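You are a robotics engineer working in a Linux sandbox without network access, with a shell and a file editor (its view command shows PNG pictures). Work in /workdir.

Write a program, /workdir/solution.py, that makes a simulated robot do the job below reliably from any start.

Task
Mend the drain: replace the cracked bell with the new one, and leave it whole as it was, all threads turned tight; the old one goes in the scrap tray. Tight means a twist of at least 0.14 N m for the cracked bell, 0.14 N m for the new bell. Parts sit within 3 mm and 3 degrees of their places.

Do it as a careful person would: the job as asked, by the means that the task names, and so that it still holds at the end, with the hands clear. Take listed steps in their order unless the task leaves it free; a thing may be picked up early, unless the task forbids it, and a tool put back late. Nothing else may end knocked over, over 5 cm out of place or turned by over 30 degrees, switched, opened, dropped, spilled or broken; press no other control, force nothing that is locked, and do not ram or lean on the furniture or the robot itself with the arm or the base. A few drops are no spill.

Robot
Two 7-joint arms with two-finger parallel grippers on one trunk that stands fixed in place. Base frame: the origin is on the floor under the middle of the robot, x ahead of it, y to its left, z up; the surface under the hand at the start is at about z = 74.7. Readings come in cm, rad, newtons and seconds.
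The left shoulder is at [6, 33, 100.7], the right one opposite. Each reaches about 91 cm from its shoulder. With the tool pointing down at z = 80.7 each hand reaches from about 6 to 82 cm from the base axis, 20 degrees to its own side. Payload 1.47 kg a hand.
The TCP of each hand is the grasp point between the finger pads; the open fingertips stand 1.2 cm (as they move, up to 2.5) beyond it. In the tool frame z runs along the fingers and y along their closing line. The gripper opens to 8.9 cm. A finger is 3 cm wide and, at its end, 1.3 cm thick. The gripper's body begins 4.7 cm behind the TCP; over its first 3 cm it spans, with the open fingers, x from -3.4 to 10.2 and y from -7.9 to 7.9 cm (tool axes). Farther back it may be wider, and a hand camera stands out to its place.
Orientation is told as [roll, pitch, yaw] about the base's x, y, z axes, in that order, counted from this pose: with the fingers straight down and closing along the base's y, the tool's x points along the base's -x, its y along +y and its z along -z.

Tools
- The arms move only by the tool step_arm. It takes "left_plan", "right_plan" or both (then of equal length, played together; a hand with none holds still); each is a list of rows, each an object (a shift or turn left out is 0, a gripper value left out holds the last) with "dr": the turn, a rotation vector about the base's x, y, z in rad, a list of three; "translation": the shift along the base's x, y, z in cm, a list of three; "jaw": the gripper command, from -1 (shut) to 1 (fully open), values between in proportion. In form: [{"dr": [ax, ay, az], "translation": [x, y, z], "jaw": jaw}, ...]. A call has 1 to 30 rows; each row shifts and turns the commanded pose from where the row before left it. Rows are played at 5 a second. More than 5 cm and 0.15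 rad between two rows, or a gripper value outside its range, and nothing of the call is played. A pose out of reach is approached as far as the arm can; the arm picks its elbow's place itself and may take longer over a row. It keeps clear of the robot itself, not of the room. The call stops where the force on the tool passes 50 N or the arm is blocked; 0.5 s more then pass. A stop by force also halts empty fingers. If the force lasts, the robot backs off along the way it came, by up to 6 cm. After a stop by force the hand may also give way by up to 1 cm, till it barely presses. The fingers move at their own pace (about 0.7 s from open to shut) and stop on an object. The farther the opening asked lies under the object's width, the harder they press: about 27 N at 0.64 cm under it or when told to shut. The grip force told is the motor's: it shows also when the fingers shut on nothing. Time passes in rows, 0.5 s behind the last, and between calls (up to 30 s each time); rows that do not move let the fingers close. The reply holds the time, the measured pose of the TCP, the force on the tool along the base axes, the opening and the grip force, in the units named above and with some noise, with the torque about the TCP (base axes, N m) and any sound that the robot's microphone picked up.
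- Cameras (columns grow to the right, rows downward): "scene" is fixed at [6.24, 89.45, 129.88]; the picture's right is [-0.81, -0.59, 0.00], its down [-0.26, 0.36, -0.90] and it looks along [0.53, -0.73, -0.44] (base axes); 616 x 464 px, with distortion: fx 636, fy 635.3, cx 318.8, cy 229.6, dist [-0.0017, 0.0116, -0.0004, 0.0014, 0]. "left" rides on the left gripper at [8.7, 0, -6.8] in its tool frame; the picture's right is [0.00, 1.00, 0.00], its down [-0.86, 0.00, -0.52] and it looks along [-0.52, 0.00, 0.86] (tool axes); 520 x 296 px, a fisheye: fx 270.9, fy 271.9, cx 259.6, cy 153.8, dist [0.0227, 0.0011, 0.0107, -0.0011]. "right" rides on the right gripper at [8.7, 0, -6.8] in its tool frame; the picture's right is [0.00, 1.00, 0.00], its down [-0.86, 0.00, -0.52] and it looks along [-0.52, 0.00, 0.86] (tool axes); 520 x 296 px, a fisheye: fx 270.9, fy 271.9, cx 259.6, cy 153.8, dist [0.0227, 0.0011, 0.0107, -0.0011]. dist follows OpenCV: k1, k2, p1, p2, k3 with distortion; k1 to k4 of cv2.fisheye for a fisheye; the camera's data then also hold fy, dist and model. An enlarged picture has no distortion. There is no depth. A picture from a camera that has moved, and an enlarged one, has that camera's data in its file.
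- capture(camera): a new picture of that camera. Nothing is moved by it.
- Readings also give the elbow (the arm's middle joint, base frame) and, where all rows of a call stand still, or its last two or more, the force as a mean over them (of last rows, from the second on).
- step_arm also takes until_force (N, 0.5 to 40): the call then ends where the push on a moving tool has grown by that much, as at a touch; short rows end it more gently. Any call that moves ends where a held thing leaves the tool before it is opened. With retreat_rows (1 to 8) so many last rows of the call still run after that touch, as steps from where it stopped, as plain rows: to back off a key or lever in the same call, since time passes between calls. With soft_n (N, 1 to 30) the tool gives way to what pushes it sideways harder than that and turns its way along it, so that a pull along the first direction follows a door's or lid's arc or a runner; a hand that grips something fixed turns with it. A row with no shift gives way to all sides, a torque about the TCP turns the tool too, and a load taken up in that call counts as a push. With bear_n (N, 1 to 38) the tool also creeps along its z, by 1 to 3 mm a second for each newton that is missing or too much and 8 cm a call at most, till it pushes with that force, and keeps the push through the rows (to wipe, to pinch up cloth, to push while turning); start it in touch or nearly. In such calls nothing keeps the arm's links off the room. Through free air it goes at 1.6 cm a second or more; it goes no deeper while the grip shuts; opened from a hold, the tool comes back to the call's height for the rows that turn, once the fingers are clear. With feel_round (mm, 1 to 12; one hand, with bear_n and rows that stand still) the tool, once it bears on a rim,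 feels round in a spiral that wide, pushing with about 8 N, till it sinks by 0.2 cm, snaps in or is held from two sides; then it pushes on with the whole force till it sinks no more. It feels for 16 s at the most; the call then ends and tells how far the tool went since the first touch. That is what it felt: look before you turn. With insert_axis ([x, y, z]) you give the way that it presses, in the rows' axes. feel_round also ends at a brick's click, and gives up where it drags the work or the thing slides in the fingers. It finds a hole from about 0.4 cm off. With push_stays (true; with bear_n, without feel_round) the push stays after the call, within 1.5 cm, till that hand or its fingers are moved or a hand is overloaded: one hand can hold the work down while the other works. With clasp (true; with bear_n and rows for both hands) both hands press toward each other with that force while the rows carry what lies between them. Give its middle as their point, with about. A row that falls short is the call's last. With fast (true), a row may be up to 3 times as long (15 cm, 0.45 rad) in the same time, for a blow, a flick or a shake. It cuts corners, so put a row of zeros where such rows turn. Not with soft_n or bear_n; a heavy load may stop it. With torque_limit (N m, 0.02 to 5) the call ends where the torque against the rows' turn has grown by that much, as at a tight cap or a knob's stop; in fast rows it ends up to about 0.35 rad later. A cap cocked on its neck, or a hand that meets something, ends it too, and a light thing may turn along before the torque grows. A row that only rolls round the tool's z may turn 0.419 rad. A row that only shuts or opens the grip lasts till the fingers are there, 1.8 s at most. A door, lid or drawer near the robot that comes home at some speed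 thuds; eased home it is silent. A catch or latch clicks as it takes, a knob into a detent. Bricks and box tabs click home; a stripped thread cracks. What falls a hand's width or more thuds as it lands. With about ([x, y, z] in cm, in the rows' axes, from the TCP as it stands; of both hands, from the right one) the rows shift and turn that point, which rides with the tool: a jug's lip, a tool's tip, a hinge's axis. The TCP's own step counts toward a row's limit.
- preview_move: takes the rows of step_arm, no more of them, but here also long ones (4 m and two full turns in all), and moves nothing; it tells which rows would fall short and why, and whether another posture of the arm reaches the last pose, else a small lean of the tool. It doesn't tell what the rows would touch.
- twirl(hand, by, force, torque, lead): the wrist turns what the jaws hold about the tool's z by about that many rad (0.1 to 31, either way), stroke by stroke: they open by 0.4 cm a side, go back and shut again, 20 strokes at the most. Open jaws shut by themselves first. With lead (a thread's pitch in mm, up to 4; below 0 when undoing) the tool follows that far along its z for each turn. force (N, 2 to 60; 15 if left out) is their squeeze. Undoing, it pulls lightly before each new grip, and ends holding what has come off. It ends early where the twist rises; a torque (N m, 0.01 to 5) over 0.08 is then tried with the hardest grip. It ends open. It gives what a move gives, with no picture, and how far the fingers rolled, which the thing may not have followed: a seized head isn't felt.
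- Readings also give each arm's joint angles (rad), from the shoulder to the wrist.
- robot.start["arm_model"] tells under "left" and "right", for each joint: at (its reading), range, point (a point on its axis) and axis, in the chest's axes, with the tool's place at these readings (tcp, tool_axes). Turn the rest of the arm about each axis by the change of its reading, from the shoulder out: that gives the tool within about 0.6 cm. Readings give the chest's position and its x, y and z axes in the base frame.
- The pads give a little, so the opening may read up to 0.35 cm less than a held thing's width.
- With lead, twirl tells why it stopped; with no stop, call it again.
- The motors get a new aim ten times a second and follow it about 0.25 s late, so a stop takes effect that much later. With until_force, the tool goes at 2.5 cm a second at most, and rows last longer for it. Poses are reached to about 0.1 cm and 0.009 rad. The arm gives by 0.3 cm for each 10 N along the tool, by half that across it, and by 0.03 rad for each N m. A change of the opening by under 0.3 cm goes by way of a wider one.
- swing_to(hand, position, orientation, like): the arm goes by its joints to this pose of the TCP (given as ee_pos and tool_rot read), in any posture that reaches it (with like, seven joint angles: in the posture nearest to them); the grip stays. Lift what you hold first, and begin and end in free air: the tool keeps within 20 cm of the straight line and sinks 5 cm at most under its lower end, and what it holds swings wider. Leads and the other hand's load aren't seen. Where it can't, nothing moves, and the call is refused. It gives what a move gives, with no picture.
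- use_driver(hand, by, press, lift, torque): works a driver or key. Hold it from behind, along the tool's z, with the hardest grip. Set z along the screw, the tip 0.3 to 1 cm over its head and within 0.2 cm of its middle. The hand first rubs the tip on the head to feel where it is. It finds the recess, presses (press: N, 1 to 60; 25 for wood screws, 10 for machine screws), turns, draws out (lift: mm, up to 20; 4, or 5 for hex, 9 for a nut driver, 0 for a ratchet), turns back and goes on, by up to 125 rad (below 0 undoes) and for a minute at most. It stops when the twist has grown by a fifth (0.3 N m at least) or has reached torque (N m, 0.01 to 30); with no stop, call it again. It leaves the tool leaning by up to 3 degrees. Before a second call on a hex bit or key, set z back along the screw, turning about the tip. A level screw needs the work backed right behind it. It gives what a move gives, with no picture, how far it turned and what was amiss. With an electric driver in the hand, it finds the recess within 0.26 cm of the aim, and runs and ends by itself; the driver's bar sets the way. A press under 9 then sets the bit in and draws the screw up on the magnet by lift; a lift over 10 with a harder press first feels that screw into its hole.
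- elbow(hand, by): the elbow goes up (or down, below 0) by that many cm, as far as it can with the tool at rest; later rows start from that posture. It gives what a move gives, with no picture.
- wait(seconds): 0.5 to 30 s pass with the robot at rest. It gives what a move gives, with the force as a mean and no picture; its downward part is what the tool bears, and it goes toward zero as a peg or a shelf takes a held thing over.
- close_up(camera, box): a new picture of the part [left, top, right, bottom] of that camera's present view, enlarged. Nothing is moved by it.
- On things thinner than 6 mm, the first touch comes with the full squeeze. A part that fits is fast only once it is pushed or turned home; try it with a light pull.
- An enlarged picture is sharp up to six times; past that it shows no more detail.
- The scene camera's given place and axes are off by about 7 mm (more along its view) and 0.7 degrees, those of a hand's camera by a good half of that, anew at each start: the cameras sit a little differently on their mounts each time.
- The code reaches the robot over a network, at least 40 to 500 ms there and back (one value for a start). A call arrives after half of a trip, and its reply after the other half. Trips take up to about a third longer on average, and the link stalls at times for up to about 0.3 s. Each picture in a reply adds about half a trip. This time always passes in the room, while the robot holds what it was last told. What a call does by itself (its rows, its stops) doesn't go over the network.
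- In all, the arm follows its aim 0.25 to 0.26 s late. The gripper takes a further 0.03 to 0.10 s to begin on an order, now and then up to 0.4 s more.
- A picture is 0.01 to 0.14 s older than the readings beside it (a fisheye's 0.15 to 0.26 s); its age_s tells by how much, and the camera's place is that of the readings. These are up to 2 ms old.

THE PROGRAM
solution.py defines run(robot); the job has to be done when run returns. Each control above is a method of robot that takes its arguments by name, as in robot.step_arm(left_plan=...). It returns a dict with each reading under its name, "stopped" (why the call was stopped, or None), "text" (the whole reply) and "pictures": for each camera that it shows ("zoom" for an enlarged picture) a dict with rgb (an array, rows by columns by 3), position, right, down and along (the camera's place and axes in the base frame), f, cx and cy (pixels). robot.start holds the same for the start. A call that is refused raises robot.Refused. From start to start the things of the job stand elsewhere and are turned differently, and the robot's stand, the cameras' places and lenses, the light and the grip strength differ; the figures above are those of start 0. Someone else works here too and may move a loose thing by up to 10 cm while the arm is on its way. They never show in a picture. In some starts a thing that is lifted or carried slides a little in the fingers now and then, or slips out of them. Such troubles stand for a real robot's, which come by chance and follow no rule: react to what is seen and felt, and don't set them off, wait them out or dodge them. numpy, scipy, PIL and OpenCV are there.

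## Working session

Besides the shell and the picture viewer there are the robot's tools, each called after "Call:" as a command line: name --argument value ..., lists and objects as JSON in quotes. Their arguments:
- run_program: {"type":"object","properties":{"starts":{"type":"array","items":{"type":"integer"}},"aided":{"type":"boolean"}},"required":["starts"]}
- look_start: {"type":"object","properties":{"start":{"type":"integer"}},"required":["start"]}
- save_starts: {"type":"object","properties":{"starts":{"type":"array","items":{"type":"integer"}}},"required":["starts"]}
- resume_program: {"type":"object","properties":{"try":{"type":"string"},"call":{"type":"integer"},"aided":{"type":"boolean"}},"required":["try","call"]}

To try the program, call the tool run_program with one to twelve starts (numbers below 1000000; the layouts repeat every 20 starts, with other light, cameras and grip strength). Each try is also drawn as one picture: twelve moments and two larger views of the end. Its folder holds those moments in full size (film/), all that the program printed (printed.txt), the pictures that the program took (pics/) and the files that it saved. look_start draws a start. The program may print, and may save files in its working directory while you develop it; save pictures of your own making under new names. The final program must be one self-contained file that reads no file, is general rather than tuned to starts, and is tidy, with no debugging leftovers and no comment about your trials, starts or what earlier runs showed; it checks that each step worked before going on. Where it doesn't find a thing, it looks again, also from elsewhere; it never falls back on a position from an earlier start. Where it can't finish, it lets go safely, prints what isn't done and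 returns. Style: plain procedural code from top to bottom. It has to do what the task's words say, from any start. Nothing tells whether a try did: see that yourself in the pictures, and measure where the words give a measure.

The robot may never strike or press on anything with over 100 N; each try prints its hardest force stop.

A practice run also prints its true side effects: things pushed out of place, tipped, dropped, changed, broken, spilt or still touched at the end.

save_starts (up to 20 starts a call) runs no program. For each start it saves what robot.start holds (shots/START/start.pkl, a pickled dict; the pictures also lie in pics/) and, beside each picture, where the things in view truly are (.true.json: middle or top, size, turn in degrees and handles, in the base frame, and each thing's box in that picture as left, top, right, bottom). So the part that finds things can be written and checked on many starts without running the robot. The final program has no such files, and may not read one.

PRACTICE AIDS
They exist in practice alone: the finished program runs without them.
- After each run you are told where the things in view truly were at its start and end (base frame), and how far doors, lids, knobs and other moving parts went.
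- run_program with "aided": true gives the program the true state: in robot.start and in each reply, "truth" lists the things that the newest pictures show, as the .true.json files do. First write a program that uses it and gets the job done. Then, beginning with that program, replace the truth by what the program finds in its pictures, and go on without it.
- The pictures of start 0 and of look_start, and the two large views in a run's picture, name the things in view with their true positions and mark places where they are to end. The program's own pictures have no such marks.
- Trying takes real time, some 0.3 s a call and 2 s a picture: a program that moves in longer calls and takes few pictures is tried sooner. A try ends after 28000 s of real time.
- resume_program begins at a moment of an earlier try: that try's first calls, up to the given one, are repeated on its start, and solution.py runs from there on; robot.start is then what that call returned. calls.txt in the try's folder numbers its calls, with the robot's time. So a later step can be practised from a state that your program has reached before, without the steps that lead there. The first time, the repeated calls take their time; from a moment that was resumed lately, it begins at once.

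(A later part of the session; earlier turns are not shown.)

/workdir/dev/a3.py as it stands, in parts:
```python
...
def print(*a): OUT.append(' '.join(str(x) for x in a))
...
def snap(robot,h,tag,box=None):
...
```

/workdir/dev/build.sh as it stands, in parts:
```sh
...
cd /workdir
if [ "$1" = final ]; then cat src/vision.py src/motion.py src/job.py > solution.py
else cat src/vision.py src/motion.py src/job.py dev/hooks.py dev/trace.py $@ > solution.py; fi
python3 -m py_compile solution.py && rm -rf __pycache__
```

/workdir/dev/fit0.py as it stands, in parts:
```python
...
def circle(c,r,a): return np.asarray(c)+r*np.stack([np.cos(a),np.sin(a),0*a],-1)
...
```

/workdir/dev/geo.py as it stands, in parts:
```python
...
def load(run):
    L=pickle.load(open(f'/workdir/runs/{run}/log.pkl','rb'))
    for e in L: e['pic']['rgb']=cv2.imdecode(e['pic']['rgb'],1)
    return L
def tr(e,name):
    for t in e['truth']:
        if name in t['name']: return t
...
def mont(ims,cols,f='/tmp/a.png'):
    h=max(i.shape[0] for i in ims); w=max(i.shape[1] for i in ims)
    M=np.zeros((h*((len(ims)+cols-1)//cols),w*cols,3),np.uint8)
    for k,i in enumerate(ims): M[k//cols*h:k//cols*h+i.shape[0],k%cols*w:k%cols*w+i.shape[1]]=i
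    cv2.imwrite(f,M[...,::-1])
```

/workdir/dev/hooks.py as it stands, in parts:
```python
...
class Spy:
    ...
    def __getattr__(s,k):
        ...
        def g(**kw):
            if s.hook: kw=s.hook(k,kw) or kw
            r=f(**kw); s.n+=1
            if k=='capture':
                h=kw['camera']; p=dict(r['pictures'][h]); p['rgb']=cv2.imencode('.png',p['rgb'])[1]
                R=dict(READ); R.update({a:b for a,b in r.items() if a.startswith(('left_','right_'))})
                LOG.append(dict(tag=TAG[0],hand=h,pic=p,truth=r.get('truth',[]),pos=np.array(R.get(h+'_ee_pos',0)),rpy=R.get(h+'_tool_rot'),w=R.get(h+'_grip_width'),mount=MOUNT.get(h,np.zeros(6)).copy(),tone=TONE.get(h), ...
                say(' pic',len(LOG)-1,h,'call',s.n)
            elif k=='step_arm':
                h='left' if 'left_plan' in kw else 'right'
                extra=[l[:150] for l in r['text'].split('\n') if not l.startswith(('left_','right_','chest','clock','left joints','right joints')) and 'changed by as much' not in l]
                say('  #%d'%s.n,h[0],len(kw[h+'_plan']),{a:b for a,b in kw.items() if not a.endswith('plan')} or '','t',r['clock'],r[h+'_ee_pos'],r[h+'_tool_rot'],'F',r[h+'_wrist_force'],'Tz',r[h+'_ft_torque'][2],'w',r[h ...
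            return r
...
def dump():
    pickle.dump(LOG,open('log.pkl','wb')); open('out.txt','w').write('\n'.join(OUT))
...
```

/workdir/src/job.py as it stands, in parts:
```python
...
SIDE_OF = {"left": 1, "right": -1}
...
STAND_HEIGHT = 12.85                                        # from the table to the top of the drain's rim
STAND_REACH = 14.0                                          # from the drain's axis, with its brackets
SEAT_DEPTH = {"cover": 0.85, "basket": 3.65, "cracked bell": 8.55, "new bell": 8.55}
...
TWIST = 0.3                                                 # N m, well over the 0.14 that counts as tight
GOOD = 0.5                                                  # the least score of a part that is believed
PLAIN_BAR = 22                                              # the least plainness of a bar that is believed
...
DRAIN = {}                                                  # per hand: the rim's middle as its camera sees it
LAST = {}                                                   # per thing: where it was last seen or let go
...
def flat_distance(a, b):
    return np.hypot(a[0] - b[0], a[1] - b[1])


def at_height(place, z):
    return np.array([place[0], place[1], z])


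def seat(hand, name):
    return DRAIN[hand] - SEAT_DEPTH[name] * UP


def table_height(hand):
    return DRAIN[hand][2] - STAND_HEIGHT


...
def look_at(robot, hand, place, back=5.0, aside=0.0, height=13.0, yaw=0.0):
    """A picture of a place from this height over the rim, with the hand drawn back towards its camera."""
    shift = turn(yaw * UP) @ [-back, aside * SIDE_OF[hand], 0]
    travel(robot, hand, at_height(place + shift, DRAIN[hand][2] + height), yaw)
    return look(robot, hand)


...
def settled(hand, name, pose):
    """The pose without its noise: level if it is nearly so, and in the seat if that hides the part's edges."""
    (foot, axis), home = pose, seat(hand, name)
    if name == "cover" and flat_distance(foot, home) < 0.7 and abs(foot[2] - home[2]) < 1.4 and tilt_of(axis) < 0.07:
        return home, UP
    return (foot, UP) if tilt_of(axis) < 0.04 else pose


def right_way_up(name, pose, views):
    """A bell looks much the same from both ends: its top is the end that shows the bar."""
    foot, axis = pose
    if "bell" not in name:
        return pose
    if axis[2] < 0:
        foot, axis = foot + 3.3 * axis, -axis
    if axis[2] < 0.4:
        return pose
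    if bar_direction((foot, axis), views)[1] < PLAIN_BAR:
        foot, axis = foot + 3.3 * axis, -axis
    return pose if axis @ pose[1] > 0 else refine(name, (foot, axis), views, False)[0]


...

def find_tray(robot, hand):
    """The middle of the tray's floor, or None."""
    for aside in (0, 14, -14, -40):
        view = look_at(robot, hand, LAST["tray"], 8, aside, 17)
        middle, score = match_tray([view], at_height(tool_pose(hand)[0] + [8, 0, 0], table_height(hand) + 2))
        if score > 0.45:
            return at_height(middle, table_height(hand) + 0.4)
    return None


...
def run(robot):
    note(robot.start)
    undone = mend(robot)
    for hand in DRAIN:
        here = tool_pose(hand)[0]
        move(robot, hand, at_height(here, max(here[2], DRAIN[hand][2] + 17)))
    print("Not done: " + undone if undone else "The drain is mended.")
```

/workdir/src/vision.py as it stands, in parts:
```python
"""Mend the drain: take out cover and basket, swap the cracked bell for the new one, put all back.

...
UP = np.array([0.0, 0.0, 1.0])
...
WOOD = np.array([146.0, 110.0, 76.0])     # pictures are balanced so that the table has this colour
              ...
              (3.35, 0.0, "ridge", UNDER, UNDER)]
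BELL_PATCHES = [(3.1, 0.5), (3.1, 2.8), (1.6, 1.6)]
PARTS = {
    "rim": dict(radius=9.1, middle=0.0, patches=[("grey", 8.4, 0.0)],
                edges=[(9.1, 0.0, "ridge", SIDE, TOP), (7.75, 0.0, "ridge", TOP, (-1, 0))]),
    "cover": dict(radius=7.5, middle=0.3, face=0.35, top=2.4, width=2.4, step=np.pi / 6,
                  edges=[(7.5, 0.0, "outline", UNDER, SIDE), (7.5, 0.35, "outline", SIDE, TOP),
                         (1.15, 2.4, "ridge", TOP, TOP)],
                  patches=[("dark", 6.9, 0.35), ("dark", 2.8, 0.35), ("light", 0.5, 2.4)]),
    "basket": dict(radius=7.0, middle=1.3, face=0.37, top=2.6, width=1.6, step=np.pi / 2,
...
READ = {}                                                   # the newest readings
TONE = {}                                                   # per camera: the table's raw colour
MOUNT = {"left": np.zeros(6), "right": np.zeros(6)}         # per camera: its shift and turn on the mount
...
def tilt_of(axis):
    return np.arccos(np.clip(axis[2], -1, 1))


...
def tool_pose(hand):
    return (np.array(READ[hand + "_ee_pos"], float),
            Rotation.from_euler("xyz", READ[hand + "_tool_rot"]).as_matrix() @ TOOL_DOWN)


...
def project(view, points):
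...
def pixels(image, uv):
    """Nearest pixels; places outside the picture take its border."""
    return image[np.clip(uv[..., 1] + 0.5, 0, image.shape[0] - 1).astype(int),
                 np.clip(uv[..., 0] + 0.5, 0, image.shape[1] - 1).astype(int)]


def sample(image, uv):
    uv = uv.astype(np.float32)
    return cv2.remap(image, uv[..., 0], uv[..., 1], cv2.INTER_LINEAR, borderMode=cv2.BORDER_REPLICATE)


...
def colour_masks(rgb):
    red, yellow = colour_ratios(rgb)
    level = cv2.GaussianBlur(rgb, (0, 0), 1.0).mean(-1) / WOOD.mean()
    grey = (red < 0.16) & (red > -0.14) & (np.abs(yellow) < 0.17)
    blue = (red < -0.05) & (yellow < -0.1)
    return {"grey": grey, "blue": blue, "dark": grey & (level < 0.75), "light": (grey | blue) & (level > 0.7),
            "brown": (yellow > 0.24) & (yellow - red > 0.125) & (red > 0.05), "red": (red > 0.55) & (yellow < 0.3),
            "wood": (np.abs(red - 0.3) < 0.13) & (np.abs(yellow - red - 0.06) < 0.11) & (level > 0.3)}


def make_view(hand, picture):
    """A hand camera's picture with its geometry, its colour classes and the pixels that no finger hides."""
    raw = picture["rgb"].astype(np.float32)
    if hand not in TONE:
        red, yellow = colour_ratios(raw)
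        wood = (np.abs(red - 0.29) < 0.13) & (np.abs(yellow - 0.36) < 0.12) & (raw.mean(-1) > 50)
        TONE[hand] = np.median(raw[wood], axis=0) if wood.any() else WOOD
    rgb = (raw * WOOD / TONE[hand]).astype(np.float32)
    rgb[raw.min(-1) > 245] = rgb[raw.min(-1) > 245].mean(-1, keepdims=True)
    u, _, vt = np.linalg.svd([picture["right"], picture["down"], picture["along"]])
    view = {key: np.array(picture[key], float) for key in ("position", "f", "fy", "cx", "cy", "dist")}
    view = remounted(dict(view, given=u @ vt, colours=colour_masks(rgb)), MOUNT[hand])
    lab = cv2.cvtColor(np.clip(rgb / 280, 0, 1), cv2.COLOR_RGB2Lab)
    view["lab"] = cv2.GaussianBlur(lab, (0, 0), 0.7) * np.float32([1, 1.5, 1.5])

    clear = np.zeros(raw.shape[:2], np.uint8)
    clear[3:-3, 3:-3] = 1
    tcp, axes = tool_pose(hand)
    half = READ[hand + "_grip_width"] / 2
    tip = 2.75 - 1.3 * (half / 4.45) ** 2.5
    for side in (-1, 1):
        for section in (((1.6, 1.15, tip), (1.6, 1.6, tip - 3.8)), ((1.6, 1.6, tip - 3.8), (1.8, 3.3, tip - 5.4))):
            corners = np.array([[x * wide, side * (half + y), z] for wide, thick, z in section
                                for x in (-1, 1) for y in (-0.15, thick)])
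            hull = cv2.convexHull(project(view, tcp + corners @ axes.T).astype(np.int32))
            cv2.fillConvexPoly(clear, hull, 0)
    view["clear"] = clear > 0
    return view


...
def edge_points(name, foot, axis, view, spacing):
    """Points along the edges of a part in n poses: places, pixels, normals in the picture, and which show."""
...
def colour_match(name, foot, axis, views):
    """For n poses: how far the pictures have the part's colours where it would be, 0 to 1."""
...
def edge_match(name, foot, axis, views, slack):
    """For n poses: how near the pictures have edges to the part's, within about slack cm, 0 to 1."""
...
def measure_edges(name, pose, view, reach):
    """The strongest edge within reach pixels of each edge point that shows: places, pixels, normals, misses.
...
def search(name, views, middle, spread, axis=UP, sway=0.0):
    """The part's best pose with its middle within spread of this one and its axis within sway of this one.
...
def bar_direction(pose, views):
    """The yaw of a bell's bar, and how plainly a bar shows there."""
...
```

```bash
cd /workdir && python3 - <<'E'
t=open('dev/hooks.py').read()
t=t.replace("'left joints','right joints'))","'left joints','right joints','stops so far'))")
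open('dev/hooks.py','w').write(t)
v=open('src/vision.py').read()
v=v.replace('BELL_PATCHES = [(3.1, 0.5), (3.1, 2.8), (1.6, 1.6)]','BELL_PATCHES = [(3.1, 0.5), (3.1, 2.8), (1.6, 1.6), (0.3, 4.2)]')
v=v.replace('("light", 0.5, 2.4)]','("grey", 0.5, 2.4)]') if 0 else v
open('src/vision.py','w').write(v)
j=open('src/job.py').read()
a=j.index('def right_way_up'); b=j.index('def find_tray')
j=j[:a]+'''def believable(hand, name, pose, views):
    """Whether the part can lie so: not inside the stand, and a bell with its bar showing only if its top is up."""
    foot, axis = pose
    x, y, z = foot + PARTS[name]["middle"] * axis - DRAIN[hand]
    lowest = PARTS[name]["middle"] - SEAT_DEPTH[name] - 0.5 + 0.8 * max(np.hypot(x, y) - 1, 0)
    if max(abs(x), abs(y)) < STAND_WIDTH / 2 and z < min(lowest, -1) or z < -STAND_HEIGHT - 0.5:
        return False
    if "bell" not in name or abs(axis[2]) < 0.4:
        return True
    upright = pose if axis[2] > 0 else (foot + 3.3 * axis, -axis)
    return (bar_direction(upright, views)[1] > PLAIN_BAR) == (axis[2] > 0)


def best_pose(hand, name, views, near):
    """The part's likeliest pose and its score: level on the table, in its seat or, given two views, any way at all."""
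    lift, table = PARTS[name]["middle"], table_height(hand)
    found = [search(name, views, at_height(near, table + lift), [22, 26, 0.5]),
             search(name, views, seat(hand, name) + lift * UP, [1.0, 1.0, 0.6])]
    if len(views) > 1:
        for middle, spread in ((DRAIN[hand] - UP, [10, 10, 6]), (at_height(near, table + 4.5), [18, 20, 3.5])):
            (foot, axis), _ = search(name, views, middle, spread, sway=np.pi if "bell" in name else 1.7)
            for end in (1, -1) if "bell" in name else (1,):
                pose, score = search(name, views, foot + lift * axis, [2.5] * 3, end * axis, 0.7)
                found.append((pose, score - 0.03))
    pose, score = max(((pose, score * believable(hand, name, pose, views)) for pose, score in found), key=lambda f: f[1])
    return settled(hand, name, pose), score


def find(robot, hand, name, unsure):
    """The part's pose and the pictures that show it, or None. It is sought where it was last, then all round.

    A part that should be standing level is believed from one picture; any other needs two that aim at it.
    """
    drain, side = DRAIN[hand], SIDE_OF[hand]
    best, least = None, GOOD
    places = [LAST[name]] + [drain + [x, y * side, 0] for x, y in ((-4, 20), (0, 0), (-4, 40), (14, 20))]
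    for _ in range(7):
        near = places.pop(0)
        views = [look_at(robot, hand, near)]
        if not unsure:
            pose, score = best_pose(hand, name, views, near)
            if score > GOOD:
                return pose, views
            unsure = True
        views.append(look_at(robot, hand, near, 9, 9 if (near - drain)[1] * side > -5 else -9, 16))
        pose, score = best_pose(hand, name, views, near)
        if flat_distance(pose[0], near) > 12:
            if score > least and flat_distance(pose[0], drain) < 48:
                places.insert(0, pose[0])
        elif score > least:
            best, least = (pose, views), score
        if least > SURE or not places:
            break
    return best


'''+j[b:]
j=j.replace('GOOD = 0.5                                                  # the least score of a part that is believed','GOOD, SURE = 0.5, 0.72                                      # scores of a part: the least believed, and beyond doubt')
j=j.replace('STAND_REACH = 14.0 ','STAND_WIDTH = 20.5\nSTAND_REACH = 14.0 ')
open('src/job.py','w').write(j)
E
cat > dev/S.py <<'E'
import types,sys,pickle,numpy as np,cv2,glob,time
from geo import load,tr,mont
np.set_printoptions(precision=2,suppress=True,linewidth=200)
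V=types.ModuleType('V'); exec(''.join(open('/workdir/src/%s.py'%n).read() for n in('vision','motion','job')),V.__dict__)
def lview(e):
    h=e['hand']; V.MOUNT[h]=e['mount']
    if e['tone'] is not None: V.TONE[h]=e['tone']
    V.READ[h+'_ee_pos']=e['pos']; V.READ[h+'_tool_rot']=e['rpy']; V.READ[h+'_grip_width']=e['w']
    return V.make_view(h,e['pic'])
def drain(run):
    for s in pickle.load(open(f'/workdir/runs/{run}/snap.pkl','rb')).values(): V.DRAIN.update(s[1]['DRAIN'])
def draw(e,v,name=None,pose=None,txt='',s=1):
    im=cv2.resize(e['pic']['rgb'],None,fx=s,fy=s,interpolation=cv2.INTER_CUBIC)
    if pose is not None:
        _,uv,n,sh=V.edge_points(name,pose[0][None],pose[1][None],v,0.1)
        for p in uv[sh]: cv2.circle(im,tuple(np.round(((p+.5)*s-.5)*16).astype(int).tolist()),14,(255,0,255),-1,cv2.LINE_AA,4)
    cv2.putText(im,txt,(3,14),0,.45,(255,255,0),1)
    return im
E
cat > dev/f1.py <<'E'
from S import *
from multiprocessing import Pool
def job(run):
    cv2.setNumThreads(1)
    L=load(run); drain(run); out=[]; i=0; seen={}
    while i<len(L)-1:
        a,b=L[i],L[i+1]
        if a['tag'].startswith('find ') and a['tag']==b['tag'] and b['pos'][2]-a['pos'][2]>2:
            n=a['tag'][5:]; t=tr(a,n) or tr(b,n); key=(n,tuple(t['centre']) if t else None); seen[key]=seen.get(key,0)+1
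            if seen[key]<=(3 if (not t or t['tilt']>15) else 1) and n!='tray':
                h=a['hand']; views=[lview(a),lview(b)]; near=a['pos']+[5,0,0]
                pose,s=V.best_pose(h,n,views,near)
                err=np.linalg.norm(pose[0]+pose[1]*t['size'][2]/2-t['centre']) if t else 99
                out.append((run[4:],i,n[:5],err,s,np.degrees(V.tilt_of(pose[1])),t['tilt'] if t else -1,np.round(pose[0]-V.DRAIN[h],0),np.round(np.array(t['centre'])-V.DRAIN[h],0) if t else None,np.round((near-V.DRAIN[h])[:2])))
            i+=1
        i+=1
    return out
if __name__=='__main__':
    runs=[d.split('/')[-1] for p in sys.argv[1:] for d in sorted(glob.glob('/workdir/runs/'+p+'*'))]
    R=sum(Pool(2).map(job,runs,1),[])
    ok=[r for r in R if r[3]<1 and abs(r[5]-r[6])<8]
    for n in sorted({r[2] for r in R}): print(n,'true',np.sort([r[4] for r in ok if r[2]==n]))
    for r in R:
        if not any(r is o for o in ok): print(*r[:3],'err %.1f s %.2f tilt %.0f/%d'%r[3:7],*r[7:])
E
cd dev && export OMP_NUM_THREADS=1 && time python3 f1.py 017 016
```

```text
baske true [0.64 0.82 0.84 0.86 0.86 0.88 0.88 0.88 0.89 0.89 0.9  0.9  0.92 0.92 0.93 0.93 0.93]
cover true [0.45 0.6  0.61 0.67 0.77 0.78 0.87 0.92 0.93 0.93 0.93 0.93 0.94 0.94 0.94 0.94 0.94 0.94 0.94 0.94 0.94 0.94]
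crack true [0.66 0.72 0.79]
new b true [0.62 0.62 0.62 0.66 0.73 0.74 0.74 0.75 0.77 0.78 0.79 0.79 0.83]
start17 35 cover err 20.5 s 0.00 tilt 0/73 [  6.  -6. -12.] [ 1. 13. -6.] [0. 7.]
start17 37 cover err 14.1 s 0.57 tilt 0/73 [ 0.  0. -1.] [ 1. 13. -6.] [ 5. -9.]
start17 41 cover err 14.1 s 0.50 tilt 0/73 [ 0.  0. -1.] [ 1. 13. -6.] [-0. -0.]
start18 13 cover err 14.0 s 0.48 tilt 0/73 [ 0.  0. -1.] [ 1. 13. -5.] [ 10. -13.]
start18 215 new b err 186.9 s 0.67 tilt 27/90 [ 7. 11.  3.] [-100. -112.  -84.] [-4. -6.]
start18 219 new b err 299.3 s 0.40 tilt 87/90 [13. -3. -5.] [-137. -248.  -84.] [ -4. -22.]
start18 221 new b err 265.5 s 0.60 tilt 61/90 [ 19. -49.  -8.] [-137. -248.  -84.] [ 17. -53.]
start18 224 new b err 266.0 s 0.00 tilt 0/90 [ 26. -52. -12.] [-137. -248.  -84.] [ 22. -50.]
start19 188 new b err 33.1 s 0.62 tilt 151/180 [0. 9. 0.] [ -7. -23. -10.] [ -7. -23.]
real	7m5.204s
user	12m28.898s
sys	1m16.791s
```

```bash
cd /workdir/dev && cat > f2.py <<'E'
from S import *
ims=[]
for run,i,n,mid,sp,sw in (('017_start17',37,'cover',(0,0,-.5),1,0),('017_start17',39,'cover',(1.2,12.7,-5.5),1,1.7),('017_start18',11,'cover',(.8,12.8,-5.4),1,1.7),('017_start18',215,'new bell',(7.5,11,4),2,3.14),('017_start19',188,'new bell',(0,9,-1),2,3.14),('017_start19',188,'new bell',(-6.6,-22.8,-9.8),1,3.14)):
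    L=load(run); drain(run); h=L[i]['hand']; vs=[lview(L[i]),lview(L[i+1])]
    p,s=V.search(n,vs,V.DRAIN[h]+mid,[sp]*3,sway=sw)
    c=V.colour_match(n,p[0][None],p[1][None],vs)[0]
    print(run,i,L[i]['tag'],'s %.2f col %.2f tilt %.0f'%(s,c,np.degrees(V.tilt_of(p[1]))))
    ims+=[draw(L[i+k],vs[k],n,p,'%s %d'%(run,i+k)) for k in (0,1)]
mont([cv2.resize(i,None,fx=.85,fy=.85,interpolation=cv2.INTER_AREA) for i in ims],4)
E
python3 f2.py
```

```text
017_start17 37 find cover s 0.57 col 0.63 tilt 0
017_start17 39 grip_handle cover s 0.29 col 0.40 tilt 83
017_start18 11 find cover s 0.48 col 0.28 tilt 73
017_start18 215 find new bell s 0.72 col 0.88 tilt 27
017_start19 188 find new bell s 0.65 col 0.85 tilt 32
017_start19 188 find new bell s 0.79 col 0.94 tilt 2
```

View /tmp/a.png

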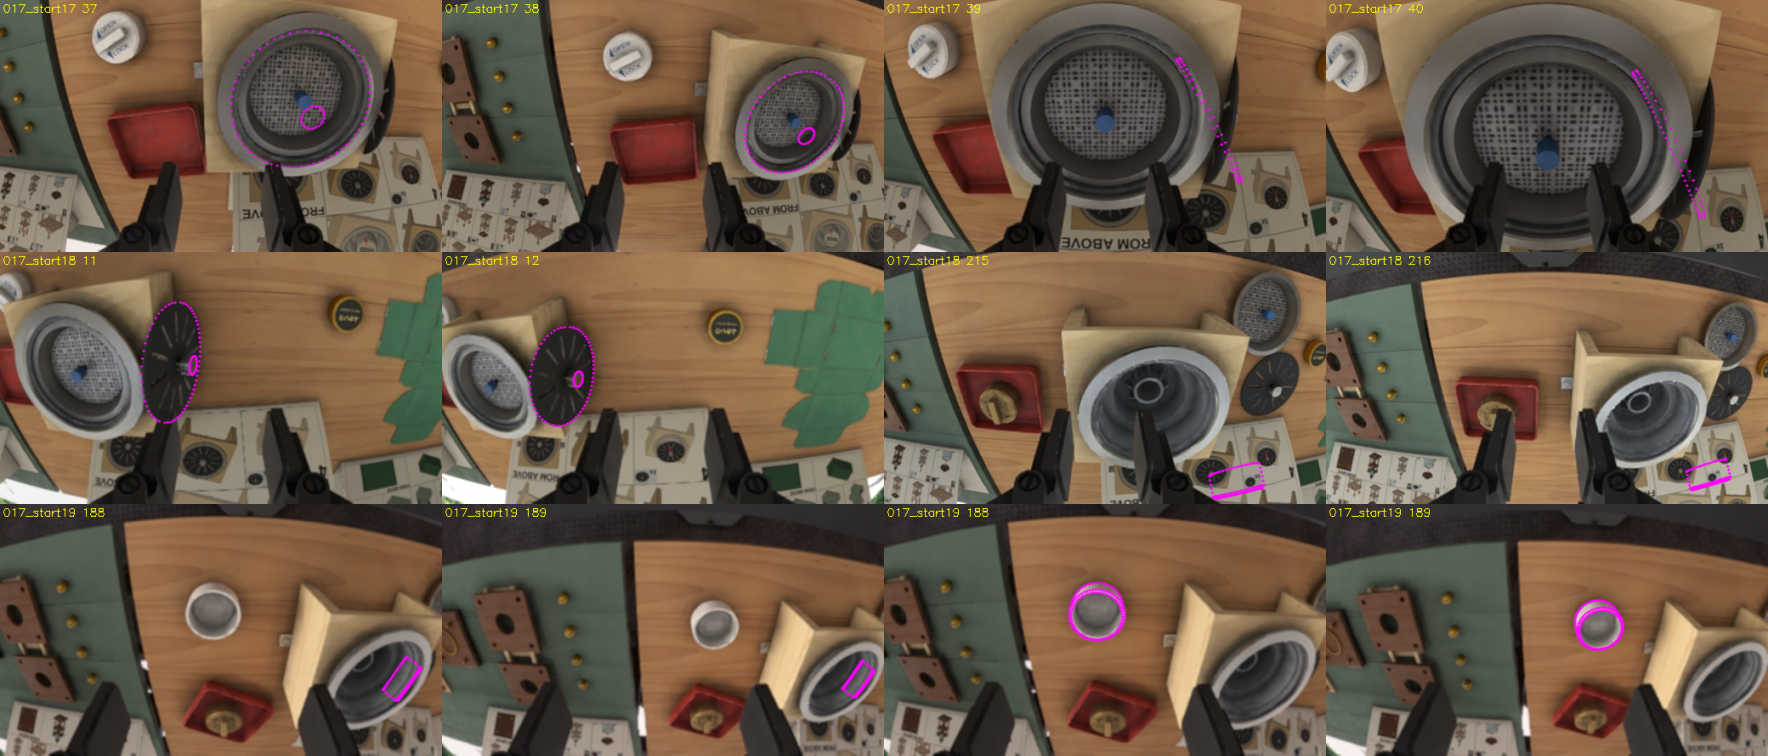

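```bash
cd /workdir/dev && cat > f3.py <<'E'
from S import *
from multiprocessing import Pool
def job(run):
    cv2.setNumThreads(1)
    L=load(run); drain(run); out=[]; i=0; seen={}; found=[]
    if not hasattr(V,'_s'): V._s=V.search
    def s(*a,**k):
        r=V._s(*a,**k); found.append(r[0]); return r
    V.search=s
    while i<len(L)-1:
        a,b=L[i],L[i+1]
        if a['tag'].startswith('find ') and a['tag']==b['tag'] and b['pos'][2]-a['pos'][2]>2:
            n=a['tag'][5:]; t=tr(a,n) or tr(b,n); key=(n,tuple(t['centre']) if t else None); seen[key]=seen.get(key,0)+1
            if seen[key]<=(6 if (not t or t['tilt']>15) else 1) and n!='tray':
                h=a['hand']; views=[lview(a),lview(b)]; near=a['pos']+[5,0,0]; found.clear()
                V.best_pose(h,n,views,near); ps=[]
                for p in found:
                    if any(np.linalg.norm(p[0]-q[0])<.5 for q in ps): continue
                    ps.append(p); err=np.linalg.norm(p[0]+p[1]*t['size'][2]/2-t['centre']) if t else 99
                    out.append(dict(run=run,i=[i,i+1],n=n,pose=p,err=err,dt=abs(np.degrees(V.tilt_of(p[1]))-(t['tilt'] if t else 0)),tilt=t['tilt'] if t else -1,ok=bool(V.believable(h,n,p,views))))
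            i+=1
        i+=1
    return out
if __name__=='__main__':
    runs=[d.split('/')[-1] for p in sys.argv[2:] for d in sorted(glob.glob('/workdir/runs/'+p+'*'))]
    pickle.dump(sum(Pool(2).map(job,runs,1),[]),open(sys.argv[1],'wb'))
E
export OMP_NUM_THREADS=1; time python3 f3.py /tmp/c1.pkl 017 016
```

```text
Still running in the background as job /tmp/bash_jobs.1000/decd059d2cd6 (pid 3798).
```

```bash
cd /workdir/dev && cat > f4.py <<'E'
from S import *
# level statistics on true, level parts
import collections
R=collections.defaultdict(list)
for d in sorted(glob.glob('/workdir/runs/01[567]*')):
    run=d.split('/')[-1]; L=load(run); drain(run); st=collections.defaultdict(list)
    for e in L[7::3]:
        if not e['tag'].startswith(('find ','grip','measure')): continue
        h=e['hand']; v=None
        for n,r,z,key in (('cover',2.4,.35,'cover'),('cover',6.9,.35,'cover'),('basket',3,.25,'bfloor'),('new bell',2.6,3.3,'new'),('cracked',2.6,3.3,'old')):
            t=tr(e,n)
            if not t or t['tilt']>1 or np.linalg.norm(np.array(t['centre'])[:2]-e['pos'][:2])>10: continue
            ins=np.linalg.norm(np.array(t['centre'])[:2]-V.DRAIN[h][:2])<2
            if ins and any(x is not t and np.linalg.norm(np.array(x['centre'])[:2]-t['centre'][:2])<8 and x['centre'][2]>t['centre'][2] for x in e['truth'] if 'centre' in x): continue
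            v=v or lview(e); f=np.array(t['centre'])-[0,0,t['size'][2]/2]; a=np.arange(16)*np.pi/8
            uv=V.project(v,f+np.stack([r*np.cos(a),r*np.sin(a),0*a+z],-1)); c=V.pixels(v['clear'],uv)
            lev=cv2.GaussianBlur((e['pic']['rgb']*V.WOOD/V.TONE[h]).astype(np.float32),(0,0),1).mean(-1)/V.WOOD.mean()
            st[key+('_in' if ins else '')]+=list(V.pixels(lev,uv)[c])
    print(run,*['%s %.2f %.2f %.2f|'%(k,*np.percentile(st[k],[10,50,90])) for k in sorted(st) if st[k] and 'old' not in k])
E
python3 f4.py
```

```text
015_start10 bfloor 0.70 1.15 1.39| bfloor_in 0.60 0.98 1.30| cover 0.37 0.45 0.52| cover_in 0.33 0.51 0.61| new 0.89 1.27 1.38| new_in 0.58 0.99 1.12|
015_start2 bfloor 1.14 1.50 1.84| bfloor_in 0.76 1.10 1.27| cover 0.33 0.40 0.50| cover_in 0.43 0.50 1.18| new 1.17 1.31 1.41| new_in 0.75 0.92 1.05|
015_start3 bfloor 0.50 0.75 0.97| bfloor_in 0.50 0.70 0.94| cover 0.32 0.39 0.47| cover_in 0.31 0.37 0.84| new 0.97 1.16 1.34| new_in 1.02 1.18 1.27|
015_start4 bfloor 0.76 1.21 1.39| bfloor_in 0.56 0.88 1.32| cover 0.39 0.42 0.52| cover_in 0.44 0.47 1.04| new 1.08 1.30 1.44| new_in 0.86 1.01 1.07|
015_start5 bfloor 0.62 1.07 1.35| bfloor_in 0.63 0.82 0.92| cover 0.27 0.35 0.41| cover_in 0.31 0.42 0.95| new 0.73 1.37 1.47| new_in 0.63 1.02 1.19|
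015_start6 bfloor 0.57 0.77 0.97| bfloor_in 0.40 0.65 0.90| cover 0.30 0.35 0.45| cover_in 0.36 0.41 0.93| new 0.91 1.31 1.49| new_in 0.60 1.15 1.27|
016_start11 bfloor 0.36 0.67 0.99| bfloor_in 0.63 0.70 0.77| cover 0.31 0.35 0.73| cover_in 0.38 0.43 0.73|
016_start12 bfloor 0.35 0.88 1.20| bfloor_in 0.57 0.70 0.80| cover 0.39 0.41 0.47| cover_in 0.29 0.37 0.47|
016_start13 bfloor 0.85 1.00 1.11| bfloor_in 0.65 0.85 1.01| cover 0.41 0.43 0.47| cover_in 0.30 0.43 0.46|
016_start14 bfloor 0.83 0.90 1.01| bfloor_in 0.63 0.99 1.22| cover 0.38 0.41 0.48| cover_in 0.31 0.41 0.57|
016_start15 bfloor 0.55 0.74 0.98| bfloor_in 0.66 0.78 0.92| cover_in 0.39 0.44 0.58|
016_start16 bfloor 0.96 1.07 1.12| bfloor_in 0.64 1.06 1.27| cover_in 0.33 0.39 0.52|
017_start16 bfloor 0.58 1.02 1.19| bfloor_in 0.63 1.02 1.26| cover 0.27 0.36 0.62| cover_in 0.32 0.40 0.95| new 0.98 1.62 1.70|
017_start17 bfloor_in 0.71 0.86 1.00| cover 0.26 0.35 0.47| cover_in 0.36 0.42 0.99|
017_start18 bfloor 0.64 0.99 1.30| bfloor_in 0.69 1.04 1.28| cover 0.29 0.41 0.53| cover_in 0.34 0.45 1.02| new 1.19 1.67 1.92| new_in 0.88 1.27 1.40|
017_start19 bfloor 0.67 0.89 1.17| bfloor_in 0.53 0.99 1.23| cover 0.29 0.34 0.48| cover_in 0.35 0.43 1.07| new 1.33 1.55 1.74| new_in 0.71 1.14 1.27|
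```

```bash
cd /workdir; cat /tmp/bash_jobs.1000/decd059d2cd6/rc /tmp/bash_jobs.1000/decd059d2cd6/stderr 2>&1 | tail -8; ls -la /tmp/c1.pkl; ps aux | grep f3.py | head -4
```

```text
0

real	11m1.899s
user	19m14.267s
sys	1m45.754s
-rw-r--r-- 1 agent agent 74816 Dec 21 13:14 /tmp/c1.pkl
agent     3851  0.0  0.0   4320  2584 ?        S    13:17   0:00 grep f3.py
```

```bash
cd /workdir && python3 - <<'E'
v=open('src/vision.py').read()
v=v.replace('"dark": grey & (level < 0.75)','"dark": grey & (level < 0.62)')
v=v.replace('patches=[("dark", 6.9, 0.35), ("dark", 2.8, 0.35), ("light", 0.5, 2.4)])','patches=[("dark", 6.9, 0.35), ("dark", 4.8, 0.35), ("dark", 2.6, 0.35), ("grey", 0.5, 2.4)])')
open('src/vision.py','w').write(v)
E
cd dev && cat > f5.py <<'E'
from S import *
C=pickle.load(open('/tmp/c1.pkl','rb')); cur=None
def shares(n,p,views):
    o={}
    m=np.concatenate([V.measure_edges(n,p,v,1.5)[3] for v in views]); o['share']=(np.abs(m)<1.2).sum()/(len(m)+10)
    m=np.concatenate([V.measure_edges(n,p,v,4)[3] for v in views]); o['wide']=(np.abs(m)<1.0).sum()/(len(m)+10)
    o['canny']=V.edge_match(n,p[0][None],p[1][None],views,0.0)[0]
    hit=0;cnt=10
    for v in views:
        _,uv,nr,sh=(a[0] for a in V.edge_points(n,p[0][None],p[1][None],v,0.06)); w=int(.6*sh.sum())
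        sh=sh&V.pixels(v['clear'],uv+2*nr)&V.pixels(v['clear'],uv-2*nr); t=nr[:,::-1]*[1,-1]
        q=V.sample(v['lab'],np.stack([uv+nr,uv-nr,uv+t,uv-t],1)); a=np.linalg.norm(q[:,0]-q[:,1],axis=-1); b=np.linalg.norm(q[:,2]-q[:,3],axis=-1)
        hit+=((a>3*b+1.5)&sh).sum(); cnt+=max(sh.sum(),w)
    o['dir']=hit/cnt
    o['col']=np.sqrt(V.colour_match(n,p[0][None],p[1][None],views)[0])
    return o
for c in C:
    if c['run']!=cur: cur=c['run']; L=load(cur); drain(cur); cache={}
    k=tuple(c['i'])
    if k not in cache: cache={k:[lview(L[i]) for i in k]}
    c.update(shares(c['n'],c['pose'],cache[k]))
pickle.dump(C,open('/tmp/c2.pkl','wb'))
for n in ('cover','basket','cracked bell','new bell'):
    T=[c for c in C if c['n']==n and c['err']<.5 and c['dt']<3]; F=[c for c in C if c['n']==n and c['err']>3 and c['ok']]
    print(n,len(T),len(F),'true not believable',sum(not c['ok'] for c in T))
    for k,f in (('share',lambda c:c['share']),('wide',lambda c:c['wide']),('canny',lambda c:c['canny']),('dir',lambda c:c['dir']),('share*dir',lambda c:np.sqrt(c['share']*c['dir']))):
        t=np.sort([f(c)*c['col'] for c in T]); x=np.sort([f(c)*c['col'] for c in F])[::-1]
        print('  %-9s true'%k,t[:5],'med %.2f'%np.median(t),'false',x[:5])
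E
python3 f5.py
```

```text
cover 20 23 true not believable 0
  share     true [0.55 0.69 0.79 0.81 0.82] med 0.93 false [0.57 0.55 0.51 0.5  0.48]
  wide      true [0.53 0.67 0.68 0.74 0.8 ] med 0.93 false [0.48 0.47 0.44 0.43 0.42]
  canny     true [0.47 0.59 0.62 0.63 0.69] med 0.85 false [0.47 0.46 0.44 0.4  0.38]
  dir       true [0.46 0.57 0.69 0.71 0.89] med 0.93 false [0.43 0.4  0.37 0.37 0.35]
  share*dir true [0.5  0.63 0.74 0.76 0.85] med 0.93 false [0.49 0.45 0.42 0.41 0.39]
basket 15 22 true not believable 0
  share     true [0.66 0.84 0.86 0.86 0.88] med 0.90 false [0.4  0.39 0.39 0.38 0.38]
  wide      true [0.64 0.79 0.8  0.8  0.84] med 0.88 false [0.38 0.36 0.35 0.34 0.34]
  canny     true [0.55 0.65 0.66 0.66 0.68] med 0.78 false [0.42 0.39 0.38 0.37 0.33]
  dir       true [0.61 0.64 0.66 0.67 0.71] med 0.81 false [0.32 0.32 0.3  0.28 0.23]
  share*dir true [0.64 0.74 0.76 0.76 0.78] med 0.86 false [0.36 0.35 0.33 0.3  0.29]
cracked bell 3 0 true not believable 0
  share     true [0.66 0.72 0.79] med 0.72 false []
  wide      true [0.6  0.66 0.71] med 0.66 false []
  canny     true [0.56 0.62 0.65] med 0.62 false []
  dir       true [0.77 0.79 0.83] med 0.79 false []
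  share*dir true [0.71 0.76 0.81] med 0.76 false []
new bell 15 29 true not believable 2
  share     true [0.63 0.65 0.69 0.74 0.75] med 0.80 false [0.7  0.68 0.67 0.65 0.64]
  wide      true [0.58 0.58 0.6  0.67 0.67] med 0.70 false [0.62 0.59 0.56 0.55 0.55]
  canny     true [0.57 0.64 0.66 0.68 0.69] med 0.69 false [0.58 0.5  0.5  0.48 0.46]
  dir       true [0.58 0.72 0.77 0.77 0.78] med 0.79 false [0.56 0.52 0.52 0.5  0.5 ]
  share*dir true [0.67 0.74 0.74 0.76 0.76] med 0.79 false [0.6  0.6  0.58 0.56 0.54]
```

```bash
cd /workdir/dev && cat > f6.py <<'E'
from S import *
C=pickle.load(open('/tmp/c2.pkl','rb')); ims=[]
T=[c for c in C if c['err']<.5 and c['dt']<3 and (not c['ok'] or c['dir']*c['col']<.6)]
for c in T:
    L=load(c['run']); drain(c['run']); vs=[lview(L[i]) for i in c['i']]; f,a=c['pose']
    print(c['run'],c['i'],c['n'],c['ok'],'dir %.2f col %.2f'%(c['dir'],c['col']),c['tilt'],V.bar_direction((f,a) if a[2]>0 else (f+3.3*a,-a),vs) if 'bell' in c['n'] else '')
    ims+=[draw(L[i],v,c['n'],c['pose'],'%s %d'%(c['run'],i)) for i,v in zip(c['i'],vs)]
mont([cv2.resize(i,None,fx=.85,fy=.85,interpolation=cv2.INTER_AREA) for i in ims],4)
E
python3 f6.py
```

```text
017_start16 [162, 163] new bell False dir 0.84 col 0.92 142 (np.float64(1.4398966328953218), np.float32(24.113827))
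017_start16 [169, 170] new bell False dir 0.86 col 0.92 142 (np.float64(1.413716694115407), np.float32(22.813135))
017_start18 [11, 12] cover True dir 0.75 col 0.61 73 
017_start18 [191, 192] new bell True dir 0.60 col 0.97 90 (np.float64(3.036872898470133), np.float32(2.2707858))
017_start19 [11, 12] cover True dir 0.76 col 0.75 71 
```

View /tmp/a.png

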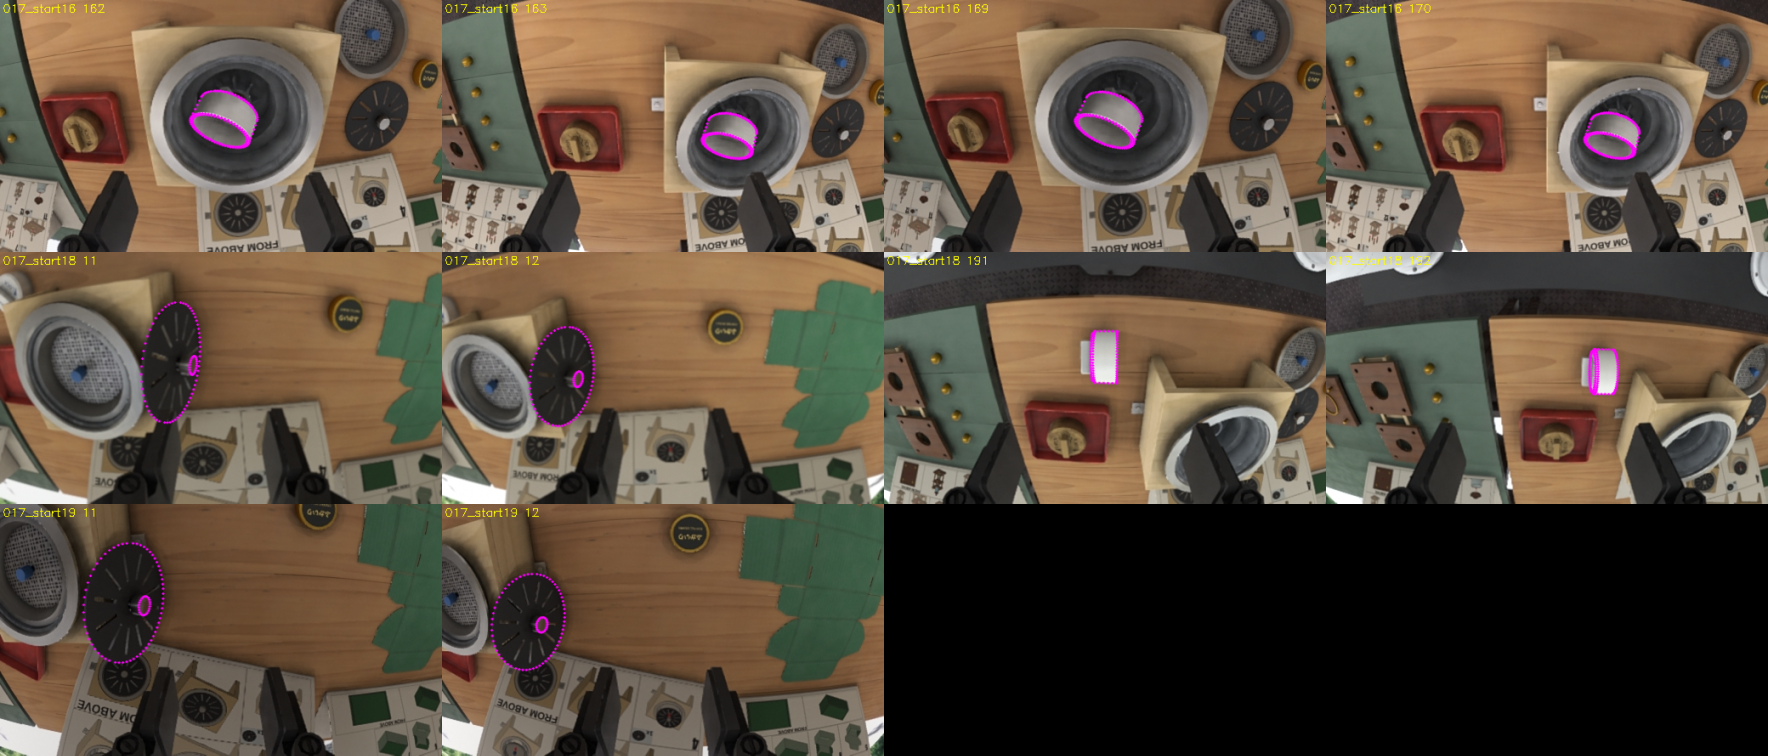

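```bash
cd /workdir && for r in 16 18; do grep -A4 '^> unscrew' runs/017_start$r/out.txt | head -16 | grep '#' | cut -c1-260; grep 'bar ' runs/017_start$r/out.txt | head -9 | tr '\n' ';'; echo; done; grep -h -A1 'search cracked bell [12] v spread \[\(1.0\|22\)' runs/01[57]*/out.txt | grep '^ bar' | awk '{print $3}' | sort -n | head -12 | tr '\n' ' '
```

```text
  #618 r 17 {'torque_limit': 0.7} t 864.9 [44.87, 15.09, 85.3] [-0.003, -0.011, 0.15] F [1.3, -3.2, 1.5] Tz -0.04 w 1.18 
  #619 r 4 {'until_force': 6} t 866.4 [44.76, 15.22, 86.88] [0.002, -0.01, 0.149] F [-0.5, 0.4, -0.5] Tz 0.03 w 1.18 
  #640 r 17 {'torque_limit': 0.7} t 908.0 [45.09, 15.04, 85.21] [-0.002, -0.003, -2.934] F [-0.2, -0.2, -0.5] Tz -0.56 w 1.25 ['stopped in row 3 (right hand): the torque grew by the amount asked; the commanded pose is now the measured one']
  #641 r 4 {'until_force': 6} t 909.1 [45.09, 15.06, 85.24] [-0.004, -0.002, -2.923] F [0.5, -0.3, -0.1] Tz 0.0 w 1.21 
  #662 r 17 {'torque_limit': 0.7} t 955.7 [44.85, 15.02, 85.54] [0.004, 0.002, -1.243] F [-0.3, 1.1, -0.9] Tz 0.0 w 1.19 
  #663 r 4 {'until_force': 6} t 957.1 [44.76, 15.06, 87.02] [0.002, 0.002, -1.244] F [0.8, 0.5, -0.5] Tz 0.03 w 1.19 
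 bar 90.0 97; bar 90.0 97; bar 91.5 98; bar 7.5 92; bar 7.5 92; bar 9.0 89; bar 12.0 76; bar 12.0 76; bar 12.0 89;
  #726 r 17 {'torque_limit': 0.7} t 1063.9 [39.92, 15.08, 85.21] [-0.009, 0.017, 0.145] F [-5.4, -4.8, 1.9] Tz 0.0 w 1.16 
  #727 r 4 {'until_force': 6} t 1065.2 [40.21, 15.24, 86.83] [0.002, 0.003, 0.143] F [0.4, 0.1, 0.2] Tz 0.0 w 1.16 
  #748 r 17 {'torque_limit': 0.7} t 1107.2 [40.08, 15.02, 85.27] [0.003, 0.0, -3.07] F [0.8, -1.1, 0.5] Tz -0.57 w 1.24 ['stopped in row 3 (right hand): the torque grew by the amount asked; the commanded pose is now the measured one']
  #749 r 4 {'until_force': 6} t 1108.2 [40.06, 15.04, 85.29] [0.004, 0.0, -3.06] F [0.5, 0.9, -0.7] Tz 0.01 w 1.19 
  #770 r 17 {'torque_limit': 0.7} t 1159.0 [40.11, 15.08, 85.55] [0.002, -0.002, -1.372] F [-0.1, 0.3, 0.1] Tz 0.02 w 1.2 
  #771 r 4 {'until_force': 6} t 1160.3 [40.08, 15.05, 87.08] [0.003, -0.002, -1.373] F [0.0, -0.4, 0.3] Tz 0.02 w 1.2 
 bar 91.5 80; bar 91.5 80; bar 91.5 85; bar 1.5 76; bar 1.5 76; bar 0.0 70; bar 4.5 80; bar 4.5 80; bar 4.5 74;
57 69 70 74 79 80 80 81 82 84 85 88 
```

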